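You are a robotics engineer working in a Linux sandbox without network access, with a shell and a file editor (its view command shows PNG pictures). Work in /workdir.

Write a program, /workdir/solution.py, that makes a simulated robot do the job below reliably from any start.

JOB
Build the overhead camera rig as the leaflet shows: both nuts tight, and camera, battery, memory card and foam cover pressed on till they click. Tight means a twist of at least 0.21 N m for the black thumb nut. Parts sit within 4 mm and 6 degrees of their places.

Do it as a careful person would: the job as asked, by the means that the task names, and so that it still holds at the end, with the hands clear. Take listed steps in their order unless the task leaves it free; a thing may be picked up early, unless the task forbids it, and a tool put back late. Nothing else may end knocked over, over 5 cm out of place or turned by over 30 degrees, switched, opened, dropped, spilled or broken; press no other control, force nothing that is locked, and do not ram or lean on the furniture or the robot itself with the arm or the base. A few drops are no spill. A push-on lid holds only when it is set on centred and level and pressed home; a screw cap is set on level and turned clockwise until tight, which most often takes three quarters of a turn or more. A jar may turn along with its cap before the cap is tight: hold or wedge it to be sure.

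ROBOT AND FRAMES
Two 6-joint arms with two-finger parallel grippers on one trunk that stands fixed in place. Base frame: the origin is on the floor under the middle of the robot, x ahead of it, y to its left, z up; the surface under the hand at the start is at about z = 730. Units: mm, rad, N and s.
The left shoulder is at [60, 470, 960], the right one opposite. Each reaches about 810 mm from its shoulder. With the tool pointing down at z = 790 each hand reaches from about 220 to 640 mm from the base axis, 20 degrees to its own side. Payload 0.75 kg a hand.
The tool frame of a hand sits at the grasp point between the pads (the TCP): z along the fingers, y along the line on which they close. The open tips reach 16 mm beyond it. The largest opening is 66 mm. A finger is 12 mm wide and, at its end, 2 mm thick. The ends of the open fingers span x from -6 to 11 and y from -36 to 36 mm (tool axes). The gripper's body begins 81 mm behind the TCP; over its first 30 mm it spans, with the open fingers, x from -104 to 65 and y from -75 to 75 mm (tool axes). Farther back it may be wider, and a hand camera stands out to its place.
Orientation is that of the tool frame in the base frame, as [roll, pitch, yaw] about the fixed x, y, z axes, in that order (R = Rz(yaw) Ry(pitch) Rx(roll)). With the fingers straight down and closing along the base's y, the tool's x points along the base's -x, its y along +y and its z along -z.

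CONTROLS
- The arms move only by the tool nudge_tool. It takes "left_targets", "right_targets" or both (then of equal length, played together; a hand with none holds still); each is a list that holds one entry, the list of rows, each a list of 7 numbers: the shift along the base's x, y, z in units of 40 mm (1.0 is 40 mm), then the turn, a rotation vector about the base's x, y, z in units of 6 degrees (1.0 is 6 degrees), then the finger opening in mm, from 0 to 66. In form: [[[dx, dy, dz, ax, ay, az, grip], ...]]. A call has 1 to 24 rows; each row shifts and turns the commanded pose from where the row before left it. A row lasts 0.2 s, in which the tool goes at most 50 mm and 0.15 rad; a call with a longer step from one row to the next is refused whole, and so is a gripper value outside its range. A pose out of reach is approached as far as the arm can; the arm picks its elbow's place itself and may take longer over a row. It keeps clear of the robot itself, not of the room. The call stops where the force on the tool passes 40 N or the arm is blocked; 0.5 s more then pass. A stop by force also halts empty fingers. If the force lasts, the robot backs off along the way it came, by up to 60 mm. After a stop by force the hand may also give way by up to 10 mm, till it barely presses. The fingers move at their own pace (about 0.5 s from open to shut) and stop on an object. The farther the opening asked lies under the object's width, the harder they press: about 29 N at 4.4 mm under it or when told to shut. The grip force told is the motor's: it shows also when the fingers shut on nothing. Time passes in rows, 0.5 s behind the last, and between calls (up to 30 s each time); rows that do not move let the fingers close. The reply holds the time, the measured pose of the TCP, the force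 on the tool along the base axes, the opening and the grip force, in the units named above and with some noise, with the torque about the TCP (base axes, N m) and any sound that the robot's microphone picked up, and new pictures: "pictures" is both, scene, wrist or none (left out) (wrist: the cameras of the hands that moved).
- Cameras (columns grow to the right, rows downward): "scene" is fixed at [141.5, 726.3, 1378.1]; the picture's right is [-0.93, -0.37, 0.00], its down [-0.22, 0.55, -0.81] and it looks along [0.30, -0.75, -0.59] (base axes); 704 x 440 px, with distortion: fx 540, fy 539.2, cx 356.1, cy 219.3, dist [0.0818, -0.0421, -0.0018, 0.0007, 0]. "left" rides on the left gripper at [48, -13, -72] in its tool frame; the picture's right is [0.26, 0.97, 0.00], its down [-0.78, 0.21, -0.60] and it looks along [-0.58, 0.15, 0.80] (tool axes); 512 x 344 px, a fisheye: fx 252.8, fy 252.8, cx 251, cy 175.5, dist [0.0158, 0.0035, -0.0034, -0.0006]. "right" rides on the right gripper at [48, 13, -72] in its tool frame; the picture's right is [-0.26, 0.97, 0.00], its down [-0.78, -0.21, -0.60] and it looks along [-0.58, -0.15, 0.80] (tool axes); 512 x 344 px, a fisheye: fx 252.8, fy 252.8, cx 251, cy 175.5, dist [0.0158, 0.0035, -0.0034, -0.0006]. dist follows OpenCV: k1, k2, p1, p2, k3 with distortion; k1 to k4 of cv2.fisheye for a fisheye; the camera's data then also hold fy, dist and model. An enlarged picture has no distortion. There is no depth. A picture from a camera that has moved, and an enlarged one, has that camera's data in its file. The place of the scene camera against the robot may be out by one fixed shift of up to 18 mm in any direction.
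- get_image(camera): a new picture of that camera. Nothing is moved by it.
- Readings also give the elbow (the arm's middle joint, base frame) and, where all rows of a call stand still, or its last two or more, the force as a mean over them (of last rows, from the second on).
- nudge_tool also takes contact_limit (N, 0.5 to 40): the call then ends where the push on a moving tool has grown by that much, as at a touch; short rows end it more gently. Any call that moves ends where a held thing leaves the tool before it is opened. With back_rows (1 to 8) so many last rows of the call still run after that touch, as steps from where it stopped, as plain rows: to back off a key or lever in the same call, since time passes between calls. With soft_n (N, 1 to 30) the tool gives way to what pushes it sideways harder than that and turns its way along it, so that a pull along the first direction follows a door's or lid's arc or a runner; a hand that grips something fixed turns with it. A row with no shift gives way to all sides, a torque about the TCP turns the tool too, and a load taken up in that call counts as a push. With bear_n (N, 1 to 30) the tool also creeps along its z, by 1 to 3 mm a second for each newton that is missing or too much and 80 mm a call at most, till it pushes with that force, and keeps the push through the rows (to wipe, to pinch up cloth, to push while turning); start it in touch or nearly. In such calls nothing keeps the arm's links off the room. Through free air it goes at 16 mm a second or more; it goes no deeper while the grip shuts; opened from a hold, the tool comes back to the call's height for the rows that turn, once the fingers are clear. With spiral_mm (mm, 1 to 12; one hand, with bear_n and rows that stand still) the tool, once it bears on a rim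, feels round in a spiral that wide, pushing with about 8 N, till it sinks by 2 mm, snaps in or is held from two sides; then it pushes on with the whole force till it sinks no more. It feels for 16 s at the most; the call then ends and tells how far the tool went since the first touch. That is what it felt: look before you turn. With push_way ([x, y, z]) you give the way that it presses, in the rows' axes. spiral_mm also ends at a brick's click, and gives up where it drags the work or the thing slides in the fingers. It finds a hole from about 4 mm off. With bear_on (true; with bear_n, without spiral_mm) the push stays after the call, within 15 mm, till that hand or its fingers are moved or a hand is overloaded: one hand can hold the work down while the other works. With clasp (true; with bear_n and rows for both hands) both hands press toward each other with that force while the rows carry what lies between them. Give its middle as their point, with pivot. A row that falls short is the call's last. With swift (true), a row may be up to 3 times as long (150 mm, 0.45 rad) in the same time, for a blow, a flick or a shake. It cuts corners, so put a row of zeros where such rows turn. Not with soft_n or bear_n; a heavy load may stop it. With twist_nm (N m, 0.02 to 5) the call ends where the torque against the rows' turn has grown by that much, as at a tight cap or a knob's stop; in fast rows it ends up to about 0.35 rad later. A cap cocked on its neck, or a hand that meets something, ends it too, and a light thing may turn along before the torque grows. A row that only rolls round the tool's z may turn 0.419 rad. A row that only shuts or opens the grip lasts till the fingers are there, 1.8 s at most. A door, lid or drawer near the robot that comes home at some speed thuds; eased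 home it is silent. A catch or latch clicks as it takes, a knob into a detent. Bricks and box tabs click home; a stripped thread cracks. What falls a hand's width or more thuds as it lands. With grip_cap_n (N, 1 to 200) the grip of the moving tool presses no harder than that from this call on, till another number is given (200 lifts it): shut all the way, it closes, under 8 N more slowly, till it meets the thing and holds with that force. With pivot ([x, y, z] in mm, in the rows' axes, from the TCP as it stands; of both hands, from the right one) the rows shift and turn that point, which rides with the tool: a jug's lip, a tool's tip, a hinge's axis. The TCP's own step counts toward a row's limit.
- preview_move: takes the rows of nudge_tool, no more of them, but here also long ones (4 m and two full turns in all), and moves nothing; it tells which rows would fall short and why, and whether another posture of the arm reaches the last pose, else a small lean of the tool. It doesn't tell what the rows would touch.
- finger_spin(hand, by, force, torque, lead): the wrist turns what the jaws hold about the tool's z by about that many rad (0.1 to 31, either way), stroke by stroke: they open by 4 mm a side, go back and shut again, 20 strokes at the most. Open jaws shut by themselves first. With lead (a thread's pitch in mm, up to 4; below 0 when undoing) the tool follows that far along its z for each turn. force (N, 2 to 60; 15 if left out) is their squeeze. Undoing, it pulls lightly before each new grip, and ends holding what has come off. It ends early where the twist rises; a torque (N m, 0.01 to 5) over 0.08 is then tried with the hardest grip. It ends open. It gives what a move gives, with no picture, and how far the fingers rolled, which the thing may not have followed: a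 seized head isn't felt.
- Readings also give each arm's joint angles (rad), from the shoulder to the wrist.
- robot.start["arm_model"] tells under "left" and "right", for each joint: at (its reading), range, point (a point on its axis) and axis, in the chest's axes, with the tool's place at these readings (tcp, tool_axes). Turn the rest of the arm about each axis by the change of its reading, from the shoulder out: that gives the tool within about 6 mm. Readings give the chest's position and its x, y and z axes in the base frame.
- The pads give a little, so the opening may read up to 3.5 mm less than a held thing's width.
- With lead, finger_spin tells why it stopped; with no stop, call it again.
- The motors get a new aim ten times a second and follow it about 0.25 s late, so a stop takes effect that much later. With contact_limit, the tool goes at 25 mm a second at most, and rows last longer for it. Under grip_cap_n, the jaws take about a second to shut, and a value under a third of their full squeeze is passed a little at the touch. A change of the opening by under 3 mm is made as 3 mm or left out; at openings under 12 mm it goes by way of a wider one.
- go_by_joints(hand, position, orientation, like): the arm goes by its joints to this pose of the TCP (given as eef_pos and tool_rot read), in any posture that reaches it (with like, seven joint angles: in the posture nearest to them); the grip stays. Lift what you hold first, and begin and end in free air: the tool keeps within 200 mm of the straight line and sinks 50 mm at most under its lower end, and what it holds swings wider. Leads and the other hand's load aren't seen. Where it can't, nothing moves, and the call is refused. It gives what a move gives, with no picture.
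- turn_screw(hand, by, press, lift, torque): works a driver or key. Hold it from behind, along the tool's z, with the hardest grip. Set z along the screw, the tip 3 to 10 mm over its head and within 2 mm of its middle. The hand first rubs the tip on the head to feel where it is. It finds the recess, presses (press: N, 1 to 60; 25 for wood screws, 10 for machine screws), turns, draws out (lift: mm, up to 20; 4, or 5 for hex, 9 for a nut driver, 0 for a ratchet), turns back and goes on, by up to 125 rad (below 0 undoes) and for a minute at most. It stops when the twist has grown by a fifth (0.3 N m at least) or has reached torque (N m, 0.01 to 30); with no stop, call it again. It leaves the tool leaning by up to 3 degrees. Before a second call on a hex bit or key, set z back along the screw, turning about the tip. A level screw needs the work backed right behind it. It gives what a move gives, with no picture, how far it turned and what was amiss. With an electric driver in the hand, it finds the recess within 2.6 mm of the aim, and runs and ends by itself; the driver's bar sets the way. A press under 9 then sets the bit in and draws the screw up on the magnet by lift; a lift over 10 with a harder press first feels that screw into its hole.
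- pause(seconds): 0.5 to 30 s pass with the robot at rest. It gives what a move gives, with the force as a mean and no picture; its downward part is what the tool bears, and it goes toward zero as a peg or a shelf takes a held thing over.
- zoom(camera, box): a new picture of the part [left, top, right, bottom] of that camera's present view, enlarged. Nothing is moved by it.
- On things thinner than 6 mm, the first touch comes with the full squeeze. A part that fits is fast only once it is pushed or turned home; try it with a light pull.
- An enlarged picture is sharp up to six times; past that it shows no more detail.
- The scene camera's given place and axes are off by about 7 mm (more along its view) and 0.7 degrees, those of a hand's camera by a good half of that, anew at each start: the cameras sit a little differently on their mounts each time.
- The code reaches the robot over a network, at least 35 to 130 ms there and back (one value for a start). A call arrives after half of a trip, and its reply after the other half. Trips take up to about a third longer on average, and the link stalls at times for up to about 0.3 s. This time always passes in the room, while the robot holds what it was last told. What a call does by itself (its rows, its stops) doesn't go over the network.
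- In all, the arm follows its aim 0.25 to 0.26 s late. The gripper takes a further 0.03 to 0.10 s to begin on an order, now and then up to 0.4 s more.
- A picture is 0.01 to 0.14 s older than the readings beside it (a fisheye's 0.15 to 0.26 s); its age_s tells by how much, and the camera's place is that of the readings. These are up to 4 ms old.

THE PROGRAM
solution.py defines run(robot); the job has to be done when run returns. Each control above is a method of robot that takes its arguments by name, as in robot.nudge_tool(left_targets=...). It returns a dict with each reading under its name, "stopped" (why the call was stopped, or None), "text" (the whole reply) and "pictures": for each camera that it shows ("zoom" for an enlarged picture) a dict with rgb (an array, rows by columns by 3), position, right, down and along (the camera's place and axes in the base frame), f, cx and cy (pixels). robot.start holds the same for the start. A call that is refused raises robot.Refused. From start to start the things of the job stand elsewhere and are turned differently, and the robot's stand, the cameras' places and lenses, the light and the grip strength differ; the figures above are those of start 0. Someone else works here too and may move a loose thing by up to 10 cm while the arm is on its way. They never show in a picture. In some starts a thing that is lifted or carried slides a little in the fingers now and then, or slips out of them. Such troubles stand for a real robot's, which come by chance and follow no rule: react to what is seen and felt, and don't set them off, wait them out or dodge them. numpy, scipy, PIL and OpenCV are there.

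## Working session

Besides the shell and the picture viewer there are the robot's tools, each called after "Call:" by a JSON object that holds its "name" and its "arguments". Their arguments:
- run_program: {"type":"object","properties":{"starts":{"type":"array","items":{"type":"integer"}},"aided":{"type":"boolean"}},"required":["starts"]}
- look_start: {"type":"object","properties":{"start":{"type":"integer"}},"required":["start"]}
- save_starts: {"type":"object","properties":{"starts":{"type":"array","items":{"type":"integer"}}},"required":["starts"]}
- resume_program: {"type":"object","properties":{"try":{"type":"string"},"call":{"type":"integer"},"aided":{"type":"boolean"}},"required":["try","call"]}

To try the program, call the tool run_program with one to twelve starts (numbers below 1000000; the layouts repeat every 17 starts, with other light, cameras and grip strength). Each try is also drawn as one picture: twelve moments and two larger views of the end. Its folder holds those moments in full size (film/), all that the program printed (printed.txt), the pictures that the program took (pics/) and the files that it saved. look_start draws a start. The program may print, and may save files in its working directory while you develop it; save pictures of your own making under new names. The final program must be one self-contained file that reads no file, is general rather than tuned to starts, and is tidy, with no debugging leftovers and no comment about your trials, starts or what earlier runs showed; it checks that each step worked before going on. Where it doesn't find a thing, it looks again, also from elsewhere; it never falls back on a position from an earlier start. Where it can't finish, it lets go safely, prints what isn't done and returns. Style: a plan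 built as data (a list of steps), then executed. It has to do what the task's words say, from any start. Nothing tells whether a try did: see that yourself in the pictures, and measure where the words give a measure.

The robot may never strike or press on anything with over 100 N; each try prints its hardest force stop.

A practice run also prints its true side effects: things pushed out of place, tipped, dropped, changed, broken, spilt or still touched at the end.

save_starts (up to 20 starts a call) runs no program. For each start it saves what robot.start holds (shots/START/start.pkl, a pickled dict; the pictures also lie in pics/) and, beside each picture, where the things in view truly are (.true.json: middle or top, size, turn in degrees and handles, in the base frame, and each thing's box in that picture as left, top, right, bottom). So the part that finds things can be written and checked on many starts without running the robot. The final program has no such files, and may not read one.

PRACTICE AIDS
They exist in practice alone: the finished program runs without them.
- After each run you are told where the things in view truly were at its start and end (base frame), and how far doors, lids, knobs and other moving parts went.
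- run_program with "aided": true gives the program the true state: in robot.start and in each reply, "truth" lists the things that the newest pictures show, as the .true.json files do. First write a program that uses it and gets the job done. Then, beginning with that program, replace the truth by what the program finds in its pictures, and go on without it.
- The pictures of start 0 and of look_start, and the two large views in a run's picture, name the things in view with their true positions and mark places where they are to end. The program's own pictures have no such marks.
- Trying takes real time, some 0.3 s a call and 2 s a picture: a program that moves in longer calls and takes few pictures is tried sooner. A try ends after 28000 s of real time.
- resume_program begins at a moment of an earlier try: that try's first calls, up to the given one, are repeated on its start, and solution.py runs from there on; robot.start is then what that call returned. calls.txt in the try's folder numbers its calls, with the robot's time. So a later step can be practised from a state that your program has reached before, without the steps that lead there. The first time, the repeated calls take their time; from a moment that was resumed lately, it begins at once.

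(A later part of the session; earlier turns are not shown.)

```bash
cd /workdir && ls && wc -l src/*
```

```text
build.py
dev.py
montage.py
opt.json
pics
py
runs
shots
solution.py
src
start0
v
x
zm.py
    85 src/a_geom.py
   121 src/b_mesh.py
   214 src/c_pic.py
   140 src/d_parts.py
   112 src/e_belief.py
   244 src/f_hand.py
    98 src/g_cell.py
    82 src/h_look.py
   158 src/i_route.py
   176 src/j_find.py
   190 src/k_plan.py
   146 src/m_skill.py
   292 src/n_fit.py
    23 src/y_steps.py
    19 src/z_run.py
  2100 total
```

```bash
cd /workdir && cat src/d_parts.py src/y_steps.py src/z_run.py
```

```text
# ---------------------------------------------------------------- the kit
# Each part has its origin in the middle of its underside and stands as it does in the finished rig.

TILTS = np.arange(-180, 180, 7.5)
# Where the fingers meet a part, the heading along which they close, its width there, how poor a grip that is,
# and how far the TCP stays behind that point.
Grip = namedtuple('Grip', 'point across width cost behind', defaults=(0.0, 0.0))


class Kind:
    """A part's outline, the blocks that bound it, its colour, how it may be gripped, how many turns
    about its upright axis leave it alike, the turns by which it may have tumbled, and its weight in N."""

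    def __init__(self, shape, blocks, colour, grips=(), turns=1, tumbles=(), weight=0.2, props=0, squeeze=8):
        self.shape, self.blocks, self.colour, self.weight, self.squeeze = shape, np.array(blocks), colour, weight, squeeze
        self.size = shape.high - shape.low
        self.rests = [shift(*-carry(T, shape.centre)[:2], props - carry(T, shape.corners)[:, 2].min()) @ T
                      for T in (SAME, *tumbles)]
        self.alike = turn('z', np.arange(turns) * 360 / turns)
        self.round = turns > 4
        self.stands = self.size[2] < 2.6 * self.size[:2].min()
        grasps = [(shift(*grip.point) @ turn('z', grip.across - 90 + flip) @ turn('y', -tilt) @ shift(z=grip.behind) @ DOWN,
                   grip.width, grip.cost) for grip in grips for flip in ((0, 180) if turns == 1 else (0,)) for tilt in TILTS]
        self.grasps, self.widths, self.costs = (np.array([g[i] for g in grasps]) for i in range(3))


def mark(sx, sy, z, x=0.0, y=0.0):
    """The outline of a flat rectangle on a level face."""
    return stack((sx, sy, z + 0.02), (sx - 0.02, sy - 0.02, z + 0.02), x=x, y=y)


def ring(r, z, y=0.0, n=32):
    """The outline of a flat circle on a level face."""
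    return lathe((r, z + 0.02), (r - 0.01, z + 0.02), y=y, n=n)


SIDES = (1, -1)
ON_FACE, ON_BACK, ON_SIDE, ON_FLANK, ON_HEAD = turn('y', 90), turn('y', -90), turn('x', 90), turn('x', -90), turn('x', 180)
POST_Y, POST_LENGTH = 150, 190

BOARD = Kind(Shape(box(380, 780, -12, 0), spacing=5),
             [block(380, 780, -12, 0), block(8, 100, 0, 14, -95)] + [block(56, 16, 0, 14, -95, s * 124) for s in SIDES], 'cream')

FOOT = Kind(
    Shape(box(122.7, 343.2, 0, 10),
          *[stack((36, 36, 10), (36, 36, 55), (21, 21, 55), (21, 21, 10), y=s * POST_Y) for s in SIDES],
          lathe((45.75, 10.01), (42.75, 10.01), n=48), box(30, 3, 10, 10.01), box(3, 30, 10, 10.01), spacing=1.5),
    [block(124, 344, 0, 10)] + [block(36, 36, 10, 55, y=s * POST_Y) for s in SIDES], 'dark',
    [Grip((0, POST_Y, 42), across, 36) for across in (0, 90, 180, 270)], turns=2)

POST = Kind(
    Shape(stack((0, 0, 0), (16, 16, 0), (20, 20, 3), (20, 20, 187), (16, 16, 190), (0, 0, 190)),
          lathe((3.8, 190), (3.8, 205), (1.05, 214), (0, 214), n=16)),
    [block(20, 20, 0, 190), block(8, 8, 190, 214)], 'pale',
    [Grip((0, 0, z), 90, 20, abs(z - 120) / 100) for z in (60, 90, 120, 145, 170)], turns=4, tumbles=[ON_SIDE], weight=1.3)

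SLEEVE = Kind(
    Shape(stack((30, 30, 0), (30, 30, 36), (21.4, 21.4, 36), (21.4, 21.4, 0), (30, 30, 0))),
    [block(30, 30, 0, 36)], 'red',
    [Grip((0, 0, z), 90, 30, cost) for z, cost in ((20, 0), (25, 0.2))], turns=4, tumbles=[ON_SIDE])

PANEL = Kind(
    Shape(stack((30, 30, 0), (30, 30, 50), (21.35, 21.35, 50), (21.35, 21.35, 0), (30, 30, 0)),
          box(22.85, 58, 0, 50, x=26.4), *[box(8.9, 3.75, 0, 50, x=42.3, y=s * 27.1) for s in SIDES],
          *[box(4.05, 4, 0, 50, x=44.7, y=s * 23.25) for s in SIDES]),
    [block(30, 30, 0, 50), block(23, 58, 0, 50, x=26.4)] + [block(9, 7.5, 0, 50, x=42.3, y=s * 25.2) for s in SIDES], 'dark',
    [Grip((26, 0, z), 90, 58, 0.6) for z in (30, 38)] + [Grip((-3, 0, z), 90, 30, 0.3) for z in (30, 38)],
    tumbles=[ON_FACE, ON_BACK, ON_SIDE, ON_FLANK], weight=1.1)

DIFFUSER = Kind(
    Shape(stack((0, 0, 0), (1.2, 40, 0), (4, 48, 4), (4, 48, 60), (1.2, 40, 64), (0, 0, 64))),
    [block(4, 48, 0, 64)], 'pale',
    [Grip((0, y, z), 0, 4, abs(y) / 30) for y in (-14, 0, 14) for z in (30, 45, 58)], turns=2, tumbles=[ON_FACE])

MIC_Y = -95
BRIDGE = Kind(
    Shape(box(71.8, 79.1, 0, 7.9), ring(23.6, 7.9), *[box(35.75, 128.4, 0, 7.9, y=s * 103.8) for s in SIDES],
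          *[box(53.7, 4, 7.9, 11.5, x=7.65, y=s * 31.5) for s in SIDES], box(5, 59, 7.9, 11.5, x=32),
          lathe((13.5, 7.9), (13.5, 26), (10.4, 26), (10.4, 7.9), y=MIC_Y),
          *[ring(4.95, 7.9, s * POST_Y, 16) for s in SIDES]),
    [span(-36, -24, -39.5, 39.5, 0, 8), span(24, 36, -39.5, 39.5, 0, 11), block(20, 20, 8, 26, y=MIC_Y)]
    + [block(*size, y=s * y) for size, y in (((36, 129, 0, 8), 103.5), ((48, 17, 0, 8), 31), ((48, 4, 8, 11), 31.5)) for s in SIDES],
    'blue', [Grip((-29.3, -2, 4), 0, 13.5, cost, behind) for behind, cost in ((4, 0), (8, 0.3), (11, 0.8))],
    weight=3.2, props=14)

NUT = Kind(
    Shape(lathe((4.3, 0), (8.2, 0), (8.2, 4.9), (13.3, 4.9), (14.7, 5.6), (14.7, 15), (13.55, 16), (4.3, 16), (4.3, 0)), rough=0.4),
    [block(15, 15, 0, 5), block(27, 27, 5, 16)], 'dark',
    [Grip((0, 0, 10.5), 90, 29, cost, behind) for behind, cost in ((2, 0), (5, 0.1), (8, 0.3))], turns=24, tumbles=[ON_HEAD, ON_SIDE])

LENS = Kind(
    Shape(box(55.1, 55.1, 46.4, 54.2), lathe((0, 0), (18.2, 0), (20.1, 3.7), (20.1, 46.4)), box(12, 15.5, 46.3, 54.2, x=-33.6),
          lathe((16.85, 54.2), (16.85, 59.7), (15.15, 62), (0, 62)), ring(11.95, 62), rough=0.35),
    [block(37, 37, 0, 46), block(56, 56, 46, 54), block(31, 31, 54, 62), block(12, 16, 46, 54, x=-34)], 'dark',
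    [Grip((0, 0, z), 90, 56, cost) for z, cost in ((54, 0), (57, 0.2), (60, 0.5))]
    + [Grip((0, s * 19, z), 0, 56, 0.8) for s in SIDES for z in (54, 58)]
    + [Grip((0, 0, 24), across, 40, 1) for across in range(0, 180, 30)],
    tumbles=[ON_FACE, ON_SIDE, ON_FLANK, ON_HEAD], weight=1.2)

CARD_Y, BATTERY_Y = 36, -28.2
CAMERA = Kind(
    Shape(box(55.7, 96, 0, 42), mark(31.8, 5.5, 42, y=CARD_Y), mark(37.85, 19.75, 42, y=BATTERY_Y),
          mark(44.4, 40.3, 42, y=7.2)),
    [block(56, 96, 0, 42)], 'grey',
    [Grip((0, y, z), 0, 56, abs(y) / 30 + (z - 24) / 30) for y in (-16, 0, 16) for z in (24, 32)],
    tumbles=[ON_FACE, ON_BACK, ON_HEAD], weight=1.8)

CARD = Kind(
    Shape(box(29.9, 3.8, 0, 38)), [block(30, 4, 0, 38)], 'yellow',
    [Grip((0, 0, z), 90, 4, cost) for z, cost in ((30, 0), (34, 0.2), (38, 0.5))], turns=2, tumbles=[ON_SIDE])

BATTERY = Kind(
    Shape(box(35.9, 17.9, 0, 42)), [block(36, 18, 0, 42)], 'green',
    [Grip((0, 0, z), 90, 18, cost) for z, cost in ((32, 0), (37, 0.2), (41, 0.5))], turns=2, tumbles=[ON_FACE, ON_SIDE])

MIC = Kind(
    Shape(lathe((0, 0), (7, 0), (9, 3), (9, 72.5), (7, 76), (0, 76))), [block(17, 17, 0, 76)], 'pale',
    [Grip((0, 0, z), 90, 18) for z in (48, 60)], turns=24, tumbles=[ON_SIDE])

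QUARTER = [(np.sin(a), np.cos(a)) for a in np.radians(np.arange(0, 91, 18))]
FOAM = Kind(
    Shape(lathe((0, 0), *[(15.5 + s, 3.8 - 3.8 * c) for s, c in QUARTER],
                *[(10.9 + 5.6 * c, 28.5 + 6.2 * s) for s, c in QUARTER], (0, 34.7)), rough=0.4),
    [block(30, 30, 0, 35)], 'orange',
    [Grip((0, 0, z), 90, 33, cost) for z, cost in ((19, 0), (24, 0.2))], turns=24, tumbles=[ON_SIDE, ON_HEAD])

POST_RACK = Kind(Shape(box(60, 132, 0, 28)), [block(60, 132, 0, 28)], 'brown', turns=2)
DIFFUSER_RACK = Kind(Shape(box(66, 84, 0, 24.5)), [block(66, 84, 0, 24.5)], 'brown', turns=2)
TRAY = Kind(Shape(box(56, 144, 0, 18)), [block(56, 144, 0, 18)], 'brown')

# The kit's racks, where they usually stand on the board, and what they hold.
RACKS = [('post rack', POST_RACK, shift(125, 290), [('post', POST, shift(0, s * 40, 5)) for s in SIDES]),
         ('diffuser rack', DIFFUSER_RACK, shift(-100, 325),
          [('diffuser', DIFFUSER, shift(0, s * 25, 4) @ turn('z', 90)) for s in SIDES]),
         ('tray', TRAY, shift(125, -290), [('microphone', MIC, shift(0, 50, 4)), ('memory card', CARD, shift(0, 0, 6)),
                                           ('battery', BATTERY, shift(0, -50, 8))])]
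LOOSE = [('bridge', BRIDGE), ('foot', FOOT), ('camera', CAMERA), ('light panel', PANEL), ('light panel', PANEL),
         ('lens', LENS), ('sleeve', SLEEVE), ('sleeve', SLEEVE), ('foam cover', FOAM), ('nut', NUT), ('nut', NUT)]


# ---------------------------------------------------------------- the plan

# A part, what it goes on and where it sits there, how far it slides in, how far off the axis it still finds its way,
# how it is made fast, how far above its seat it may stop sliding, and how far above its seat it is let go.
Step = namedtuple('Step', 'name kind bases place depth leeway finish catch short', defaults=('rest', 4.0, 0.0))

BOTH = (('left', 1), ('right', -1))
PLAN = [
    *[Step(side + ' post', POST, ['foot'], shift(0, s * POST_Y, 10), 45, 2) for side, s in BOTH],
    *[Step(side + ' sleeve', SLEEVE, [side + ' post'], shift(z=45), 169, 3, short=4) for side, s in BOTH],
    *[Step(side + ' light panel', PANEL, [side + ' post'], shift(z=81) @ turn('z', -90 * s), 133, 3, short=4) for side, s in BOTH],
    *[Step(side + ' diffuser', DIFFUSER, [side + ' light panel'], shift(40.3, 0, 3), 47, 1.6, short=12) for side, s in BOTH],
    Step('bridge', BRIDGE, ['left post', 'right post'], SAME, 24, 3),
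    *[Step(side + ' nut', NUT, [side + ' post'], shift(z=POST_LENGTH + 8), 16, 2, 'screw', 11) for side, s in BOTH],
    Step('lens', LENS, ['bridge'], shift(z=7.9 - 46.6), 50, 2, short=7),
    Step('camera', CAMERA, ['lens'], shift(z=54), 8, 1.6, 'click', 5.5),
    Step('memory card', CARD, ['camera'], shift(0, CARD_Y, 16), 26, 1, 'click', 8, 8),
    Step('battery', BATTERY, ['camera'], shift(0, BATTERY_Y, 12), 30, 1, 'click', 8, 8),
    Step('microphone', MIC, ['bridge'], shift(0, MIC_Y, 8), 18, 2),
    Step('foam cover', FOAM, ['microphone'], shift(z=48), 28, 2, 'click', 20),
]


def carry_out(rig, action, *arguments):
    """Do one step, and after a trouble try it again from a fresh look."""
    for _ in range(1):
        try:
            rig.recover()
            return action(*arguments)
        except Trouble as trouble:
            print('trouble:', trouble)
    raise Lost('gave up after repeated trouble')


def run(robot):
    rig = Fitter(robot)
    carry_out(rig, rig.survey)
    carry_out(rig, rig.draw_foot)
    for step in PLAN:
        carry_out(rig, rig.mount, step)
```

```bash
cd /workdir && cat src/a_geom.py src/e_belief.py src/f_hand.py
```

```text
import itertools
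from collections import namedtuple

import cv2
import numpy as np
from scipy.spatial.transform import Rotation

cv2.setNumThreads(1)


# ---------------------------------------------------------------- poses (4 x 4 matrices, mm)

def pose(p=(0, 0, 0), R=None):
    p = np.asarray(p, float)
    T = np.tile(np.eye(4), p.shape[:-1] + (1, 1))
    T[..., :3, 3] = p
    if R is not None:
        T[..., :3, :3] = R
    return T


def shift(x=0.0, y=0.0, z=0.0):
    return pose(np.stack(np.broadcast_arrays(x, y, z), -1))


def turn(axis, degrees):
    """A turn about the x, y or z axis, or an array of such turns."""
    i = 'xyz'.index(axis)
    j, k = (i + 1) % 3, (i + 2) % 3
    c, s = np.cos(np.radians(degrees)), np.sin(np.radians(degrees))
    T = np.zeros(np.shape(degrees) + (4, 4))
    T[..., i, i] = T[..., 3, 3] = 1
    T[..., j, j], T[..., j, k], T[..., k, j], T[..., k, k] = c, -s, s, c
    return T


def inv(T):
    return np.linalg.inv(T)


def carry(T, points):
    return np.asarray(points, float) @ T[:3, :3].T + T[:3, 3]


def rotation(vector):
    return cv2.Rodrigues(np.array(vector, float))[0]


def rotvec(R):
    return Rotation.from_matrix(R[:3, :3]).as_rotvec()


def moved(T, d):
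    """T shifted by d[:3] and turned about its own origin by the rotation vector d[3:]."""
    return pose(T[:3, 3] + d[:3], rotation(d[3:]) @ T[:3, :3])


def gap(A, B):
    """The six numbers d for which moved(A, d) is B."""
    return np.r_[B[:3, 3] - A[:3, 3], rotvec(B[:3, :3] @ A[:3, :3].T)]


def yaw_of(T):
    return np.degrees(np.arctan2(T[1, 0] - T[0, 1], T[0, 0] + T[1, 1]))


def lean_of(T):
    return np.degrees(np.arccos(np.clip(T[2, 2], -1, 1)))


def upright(T):
    return pose(T[:3, 3]) @ turn('z', yaw_of(T))


def norm(v, axis=None):
    return np.linalg.norm(v, axis=axis)


def unit(v):
    v = np.asarray(v, float)
    return v / (np.linalg.norm(v, axis=-1, keepdims=True) + 1e-12)


SAME = np.eye(4)
DOWN = turn('y', 180)


# ---------------------------------------------------------------- what is believed: one Kalman filter

class Belief:
    """The joint covariance of all frames; each frame keeps its own estimate."""

    def __init__(self):
        self.frames, self.P = [], np.zeros((0, 0))

    def add(self, frame, size):
        self.frames.append(frame)
        self.P = np.pad(self.P, (0, size))
        return slice(len(self.P) - size, len(self.P))

    def forget(self, slot):
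        self.P[slot], self.P[:, slot] = 0, 0

    def jacobian(self, frame, point):
        """How a point that rides on the frame shifts and turns with each estimated number."""
        J = np.zeros((6, len(self.P)))
        while frame is not None:
            J[:, frame.slot] = frame.effect(point)
            frame = frame.parent
        return J

    def relative(self, thing, viewer, point=None):
        """The same for the thing as seen from the viewer, in the viewer's axes."""
        point = thing.T[:3, 3] if point is None else point
        J = self.jacobian(thing, point) - self.jacobian(viewer, point)
        return (viewer.T[:3, :3].T @ J.reshape(2, 3, -1)).reshape(6, -1)

    def spread(self, thing, viewer, point=None):
        H = self.relative(thing, viewer, point)
        return H @ self.P @ H.T + np.diag([1e-4] * 3 + [1e-8] * 3)

    def update(self, thing, viewer, seen, information, pull, blur):
        """Take in that the thing's pose was seen so; blur is the covariance of what the fit cannot know."""
        H = self.relative(thing, viewer)
        surprise = gap(inv(viewer.T) @ thing.T, seen)
        PH = self.P @ H.T
        gain = PH @ np.linalg.inv(np.eye(6) + information @ (H @ PH + blur))
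        step = gain @ (information @ surprise + pull)
        self.P -= gain @ information @ PH.T
        self.P = (self.P + self.P.T) / 2
        for frame in self.frames:
            frame.correct(step[frame.slot])


class Frame:
    """A frame whose pose in its parent is estimated."""

    def __init__(self, belief, parent=None, local=SAME):
        self.belief, self.parent, self.local = belief, parent, local
        self.slot = belief.add(self, 6)

    @property
    def T(self):
        return self.local if self.parent is None else self.parent.T @ self.local

    def effect(self, point):
        T = self.T
        J = np.zeros((6, 6))
        J[:3, :3] = J[3:, 3:] = T[:3, :3]
        J[:3, 3:] = np.cross(T[:3, :3].T, point - T[:3, 3]).T
        return J

    def correct(self, step):
        self.local = self.local @ moved(SAME, step)

    def doubt(self, mm, degrees, axes=None, about=None):
        """The frame may have moved by so much along and about the given axes (its own if left out)."""
        T = self.T
        axes = T if axes is None else axes
        own = pose(R=T[:3, :3].T @ axes[:3, :3])
        about = None if about is None else carry(inv(T), about)
        self.belief.P[self.slot, self.slot] += spread_of(own, np.array(mm), np.array(degrees), about)

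    def put(self, parent, T, mm, degrees, axes=None, about=None):
        """The frame now rides on the parent and lies at T, give or take so much."""
        self.parent, self.local = parent, T if parent is None else inv(parent.T) @ T
        self.belief.forget(self.slot)
        self.doubt(mm, degrees, axes, about)

    def rides_on(self, frame):
        return self is frame or (isinstance(self.parent, Frame) and self.parent.rides_on(frame)) or self.parent is frame


class Thing(Frame):
    """A part or a rack. known tells whether it has been found, built whether it is in its place in the rig,
    and lift how far it has to rise to come free."""

    lift = 40.0

    def __init__(self, belief, name, kind):
        super().__init__(belief)
        self.name, self.kind = name, kind
        self.known = self.built = False
        self.sightings = 0

    def doubt(self, *how, **where):
        super().doubt(*how, **where)
        if self.kind.round:
            self.belief.forget(self.slot.stop - 1)

    @property
    def blocks(self):
        return carry(self.T, self.kind.blocks)

    @property
    def centre(self):
        return carry(self.T, self.kind.shape.centre)


# ---------------------------------------------------------------- the arms

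UPPER_ARM, FOREARM, TOOL = np.array([59.55, 0, 300.0]), 300.0, 199.7
STRAIGHT = np.arctan2(UPPER_ARM[0], UPPER_ARM[2])
LOWEST = np.array([-3.0, -1.7, STRAIGHT + 0.12, -2.98, -1.7, -2.98])
HIGHEST = np.array([3.0, 1.15, 2.95, 2.98, 1.95, 2.98])
PLAY = np.array([2.5, 12.5, 7.0, 2.0, 2.5, 2.5]) / 1000
STIFFNESS = np.array([90, 320, 265, 50, 110, 10]) * 1000.0
SLACK = np.array([0.8, 1.2, 1.2, 2.0, 2.0, 2.0]) / 1000
STILL = np.array([0.4, 0.4, 0.6, 1.5, 1.2, 3.0]) / 1000
WIDEST = 66.0

# Sections of a finger (z, x from, x to, inner and outer y beyond half the opening) and the gripper's body.
FINGER = ((-77, -20, 20, 7, 27), (-54, -28, 27, 7, 27), (-32, -19.5, 18.5, 4.5, 24.5), (-8, -10.5, 13.5, 2.2, 13.2),
          (16, -2, 9.5, -0.1, 1.9))
GRIPPER = [span(-22, 22, -79, 79, -106, -75), span(-38, 34, -60, 60, -108, -92), span(-40, 20, -35, 35, -142, -104),
           span(-108, -38, -30, 30, -145, -97), span(-34, 34, -34, 34, -230, -140)]
UPPER_BLOCKS = np.array([span(-45, 95, -55, 55, 90, 345)])
FORE_BLOCKS = np.array([span(-42, 42, -45, 45, -30, 310)])


def finger_rings(sections, opening, side):
    rings = np.array([[(x1, opening / 2 + outer, z), (x0, opening / 2 + outer, z), (x0, opening / 2 + inner, z),
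                       (x1, opening / 2 + inner, z)] for z, x0, x1, inner, outer in sections])
    return rings if side > 0 else (rings * (1, -1, 1))[:, ::-1]


def finger_blocks(opening, thicker=0.0):
    sections = np.array(FINGER) + thicker * np.array([0, -1, 1, -0.5, 1])
    sections[-1, 0] += thicker
    return np.array([np.r_[a, b] for side in SIDES
                     for rings in [finger_rings(sections, opening, side)] for a, b in zip(rings, rings[1:])])


def finger_shape(opening):
    """The outline of the fingers' ends."""
    sections = ((-25, -15.9, 16.27, 4.2, 20.4), (16, -1.34, 8.69, -0.1, 1.62))
    return Shape(*[list(rings) + [np.tile(rings[-1].mean(0), (4, 1))]
                   for rings in (finger_rings(sections, opening, side) for side in SIDES)], spacing=0.5)


def joint_frames(shoulder, q):
    """The frames of the six joints and of the tool, for one set of angles or for many."""
    a = np.moveaxis(np.degrees(q), -1, 0)
    steps = (pose(shoulder) @ turn('z', a[0]), turn('y', a[1]), pose(UPPER_ARM) @ turn('y', a[2]),
             shift(z=FOREARM) @ turn('z', a[3]), turn('y', a[4]), turn('z', a[5]), shift(z=TOOL))
    return list(itertools.accumulate(steps, np.matmul))


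def joint_effect(frames, point):
    """How a point that rides on the tool shifts and turns with each joint."""
    axes = np.array([T[:3, i] for T, i in zip(frames, (2, 1, 1, 2, 1, 2))])
    return np.r_[np.cross(axes, point - np.array([T[:3, 3] for T in frames[:6]])).T, axes.T]


def camera_pose(view):
    return pose(view['position'], Rotation.from_matrix(np.array([view['right'], view['down'], view['along']]).T).as_matrix())


def wrapped(angles):
    return (angles + np.pi) % (2 * np.pi) - np.pi


def solve(shoulder, T):
    """Joint angles for tool poses, with the wrist bent either way: shape (..., 2, 6). Out of reach, the arm is straight."""
    wrist = T[..., :3, 3] - TOOL * T[..., :3, 2] - shoulder
    upper = norm(UPPER_ARM)
    bend = np.arccos(np.clip(((wrist ** 2).sum(-1) - upper ** 2 - FOREARM ** 2) / (2 * upper * FOREARM), -1, 1))
    waist = np.arctan2(wrist[..., 1], wrist[..., 0])
    lift = (np.arctan2(np.hypot(wrist[..., 0], wrist[..., 1]), wrist[..., 2])
            - np.arctan2(FOREARM * np.sin(bend), upper + FOREARM * np.cos(bend)))
    M = turn('y', -np.degrees(lift + bend)) @ turn('z', -np.degrees(waist)) @ T
    q = np.stack([waist, lift - STRAIGHT, bend + STRAIGHT, np.arctan2(M[..., 1, 2], M[..., 0, 2]),
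                  np.arccos(np.clip(M[..., 2, 2], -1, 1)), np.arctan2(M[..., 2, 1], -M[..., 2, 0])], -1)
    return np.stack([q, wrapped(q * (1, 1, 1, 1, -1, 1) + (0, 0, 0, np.pi, 0, np.pi))], -2)


def nearest(both, q):
    """Of the two solutions the one nearer to q, continued past the half turn if that is nearer."""
    both = q + wrapped(both - q)
    second = np.abs(both[..., 1, :] - q).sum(-1) < np.abs(both[..., 0, :] - q).sum(-1)
    return np.where(second[..., None], both[..., 1, :], both[..., 0, :])


def strain(q):
    """How awkward each posture is: infinite where it is out of reach or too near a singular one."""
    bend, wrist = np.maximum(q[..., 2] - STRAIGHT, 0.01), np.maximum(np.abs(q[..., 4]), 0.01)
    room = np.minimum(q - LOWEST, HIGHEST - q)
    cost = 0.5 * (0.5 / bend) ** 3 + 0.5 * (0.35 / wrist) ** 2 + 0.5 * np.exp(-np.abs(room) / 0.12).sum(-1)
    return np.where((bend > 0.27) & (wrist > 0.18) & (room > 0).all(-1), cost + 0.05 * np.abs(q[..., 3]), np.inf)


def apart(a, b):
    """Roughly how far, in mm, the arm moves between two postures."""
    return norm((a - b) * (500, 500, 400, 160, 220, 110), -1)


class Hand:
    """An arm. Joint angles are those that the motors read; the true ones differ by estimated offsets."""

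    parent = None

    def __init__(self, belief, side, start):
        self.belief, self.side, self.sign = belief, side, 1 if side == 'left' else -1
        self.shoulder = np.array([60.0, 470 * self.sign, 960])
        self.slot = belief.add(self, 15)
        self.errors = np.zeros(15)
        belief.P[self.slot, self.slot] = np.diag(np.r_[[0.035] * 6, SLACK, [2.5] * 3] ** 2)
        self.q = None
        self.read(start)
        self.aim, self.grip = self.pose_read, WIDEST
        self.way, self.bias, self.adrift = np.zeros(6), np.zeros(6), True
        self.holds, self.held_width, self.grasp, self.way_out = None, 0.0, None, []
        view = start['pictures'][side]
        self.optics = view['f'], np.array([view['cx'], view['cy']]), np.array(view['dist'])
        self.view_size = np.array(view['rgb'].shape[1::-1])
        self.mount = inv(self.pose_read) @ camera_pose(view)
        self.camera = Frame(belief, self, self.mount)
        self.camera.doubt(3.5, 0.4)
        self.body = np.array(GRIPPER + [block(25, 30, -97, -71, 53, -13 * self.sign)])

    def read(self, reply):
        self.pose_read = pose(reply[self.side + '_eef_pos'],
                              Rotation.from_euler('xyz', reply[self.side + '_tool_rot']).as_matrix())
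        self.opening = reply[self.side + '_gripper_width']
        self.force = np.array(reply.get(self.side + '_mean force', reply[self.side + '_ft_force']))
        self.moment = np.array(reply[self.side + '_moment'])
        self.joints = list(reply[self.side + '_joint angles'])
        told = np.delete(self.joints, 2) * np.array([-self.sign, 1, 1, -self.sign, 1, -self.sign])
        q = nearest(solve(self.shoulder, self.pose_read), told)
        q = q if np.abs(q - told).max() < 0.01 else told
        if self.q is not None:
            self.loosen(np.exp(-np.abs(q - self.q).max() / 0.7))
        self.q = q

    def read_view(self, view):
        """A picture's data tell where the arm has settled."""
        self.pose_read = camera_pose(view) @ inv(self.mount)
        q = nearest(solve(self.shoulder, self.pose_read), self.q)
        self.q = q if np.abs(q - self.q).max() < 0.03 else self.q

    def loosen(self, keep):
        """The part of the offsets that goes with the posture fades as the arm moves."""
        slack, P = np.arange(6, 12) + self.slot.start, self.belief.P
        self.errors[6:12] *= keep
        P[slack] *= keep
        P[:, slack] *= keep
        P[slack, slack] += (1 - keep ** 2) * SLACK ** 2

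    def correct(self, step):
        self.errors = self.errors + step

    def frames(self, q):
        return joint_frames(self.shoulder + self.errors[12:], q + self.errors[:6] + self.errors[6:12])

    def angles(self, T):
        """Both sets of joint readings for true tool poses."""
        return solve(self.shoulder + self.errors[12:], T) - self.errors[:6] - self.errors[6:12]

    @property
    def T(self):
        return self.frames(self.q)[-1]

    def effect(self, point):
        J = joint_effect(self.frames(self.q), point)
        return np.c_[J, J, np.eye(6, 3)]

    def blocks_at(self, qs, opening, load=NO_BLOCKS):
        """The arm's blocks, and those of a load given in the tool's frame, at many joint readings."""
        frames = self.frames(np.reshape(qs, (-1, 6)))
        tool = np.concatenate([finger_blocks(opening), self.body, load])
        return np.concatenate([spread_blocks(frames[6], tool), spread_blocks(frames[1], UPPER_BLOCKS),
                               spread_blocks(frames[2], FORE_BLOCKS)], 1)

    @property
    def load(self):
        return NO_BLOCKS if self.holds is None else carry(self.holds.local, self.holds.kind.blocks)

    @property
    def gripping(self):
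        return self.opening > max(self.held_width - 7, 0.3 * self.held_width)

    @property
    def blocks(self):
        return self.blocks_at(self.q, self.opening)[0]

    def pixels(self, points):
        """Where points of the camera's frame show in its fisheye picture."""
        f, middle, k = self.optics
        angle = np.arctan2(norm(points[..., :2], -1), points[..., 2])[..., None]
        return middle + f * angle * np.polyval(np.r_[k[::-1], 1], angle ** 2) * unit(points[..., :2])

    def sag(self, q):
        """How far the command has to lie from a joint's reading to bear the weight of the arm and of its load."""
        frames = joint_frames(self.shoulder, q)
        sag = joint_effect(frames, frames[-1][:3, 3])[2] * np.array([0, 36, 28, 20, 20, 0]) / 1e6
        if self.holds is not None:
            kind = self.holds.kind
            sag += kind.weight * joint_effect(frames, carry(frames[-1] @ self.holds.local, kind.shape.centre))[2] / STIFFNESS
        return sag

    def learn(self, before):
        """After a move through free air: take in the part of the joints' lag that neither weight nor friction explains."""
        lag = nearest(solve(self.shoulder, self.aim), self.q) - self.q - self.sag(self.q) - self.bias
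        went = (self.q - before) * self.way > STILL
        self.bias = np.clip(self.bias + 0.35 * (lag - np.where(went, PLAY * self.way, np.clip(lag, -PLAY, PLAY))), -0.04, 0.04)

    def command(self, q, push=None):
        """The pose to command so that the joints go to q in spite of sag and friction, and push with a force at a point."""
        angles = q + self.sag(q) + PLAY * self.way + self.bias
        if push is not None:
            angles += push[0] @ joint_effect(self.frames(q), push[1])[:3] / STIFFNESS
        angles[2] = max(angles[2], STRAIGHT + 0.06)
        return joint_frames(self.shoulder, angles)[-1]

    def commands(self, qs, start, push=None):
        """Poses to command, one a row, that lead the joints from start through qs."""
        aims = []
        for before, q in zip([start, *qs], qs):
            self.way = np.where(np.abs(q - before) > STILL, np.sign(q - before), 0)
            aims.append(self.command(q, push))
        return aims

    def line(self, goal, pace, start=None):
        """Joint readings, one a row, along the straight line to a true tool pose."""
        q = self.q if start is None else start
        T = self.frames(q)[-1]
        d = gap(T, goal)
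        count = int(max(norm(d[:3]) / pace, norm(d[3:]) / 0.141)) + 1
        qs = []
        for k in range(1, count + 1):
            q = nearest(self.angles(moved(T, d * k / count)), q)
            qs.append(q)
        return qs

    def sweep(self, start, goal, pace):
        """Joint readings, one a row, along the straight line in joint space."""
        tools = self.frames(np.linspace(start, goal, 6))[-1]
        steps = np.array([gap(a, b) for a, b in zip(tools, tools[1:])])
        count = int(max(5 * norm(steps[:, :3], 1).max() / pace, 5 * norm(steps[:, 3:], 1).max() / 0.135,
                        np.abs(goal - start).max() / 0.2)) + 1
        return list(np.linspace(start, goal, count + 1)[1:])
```

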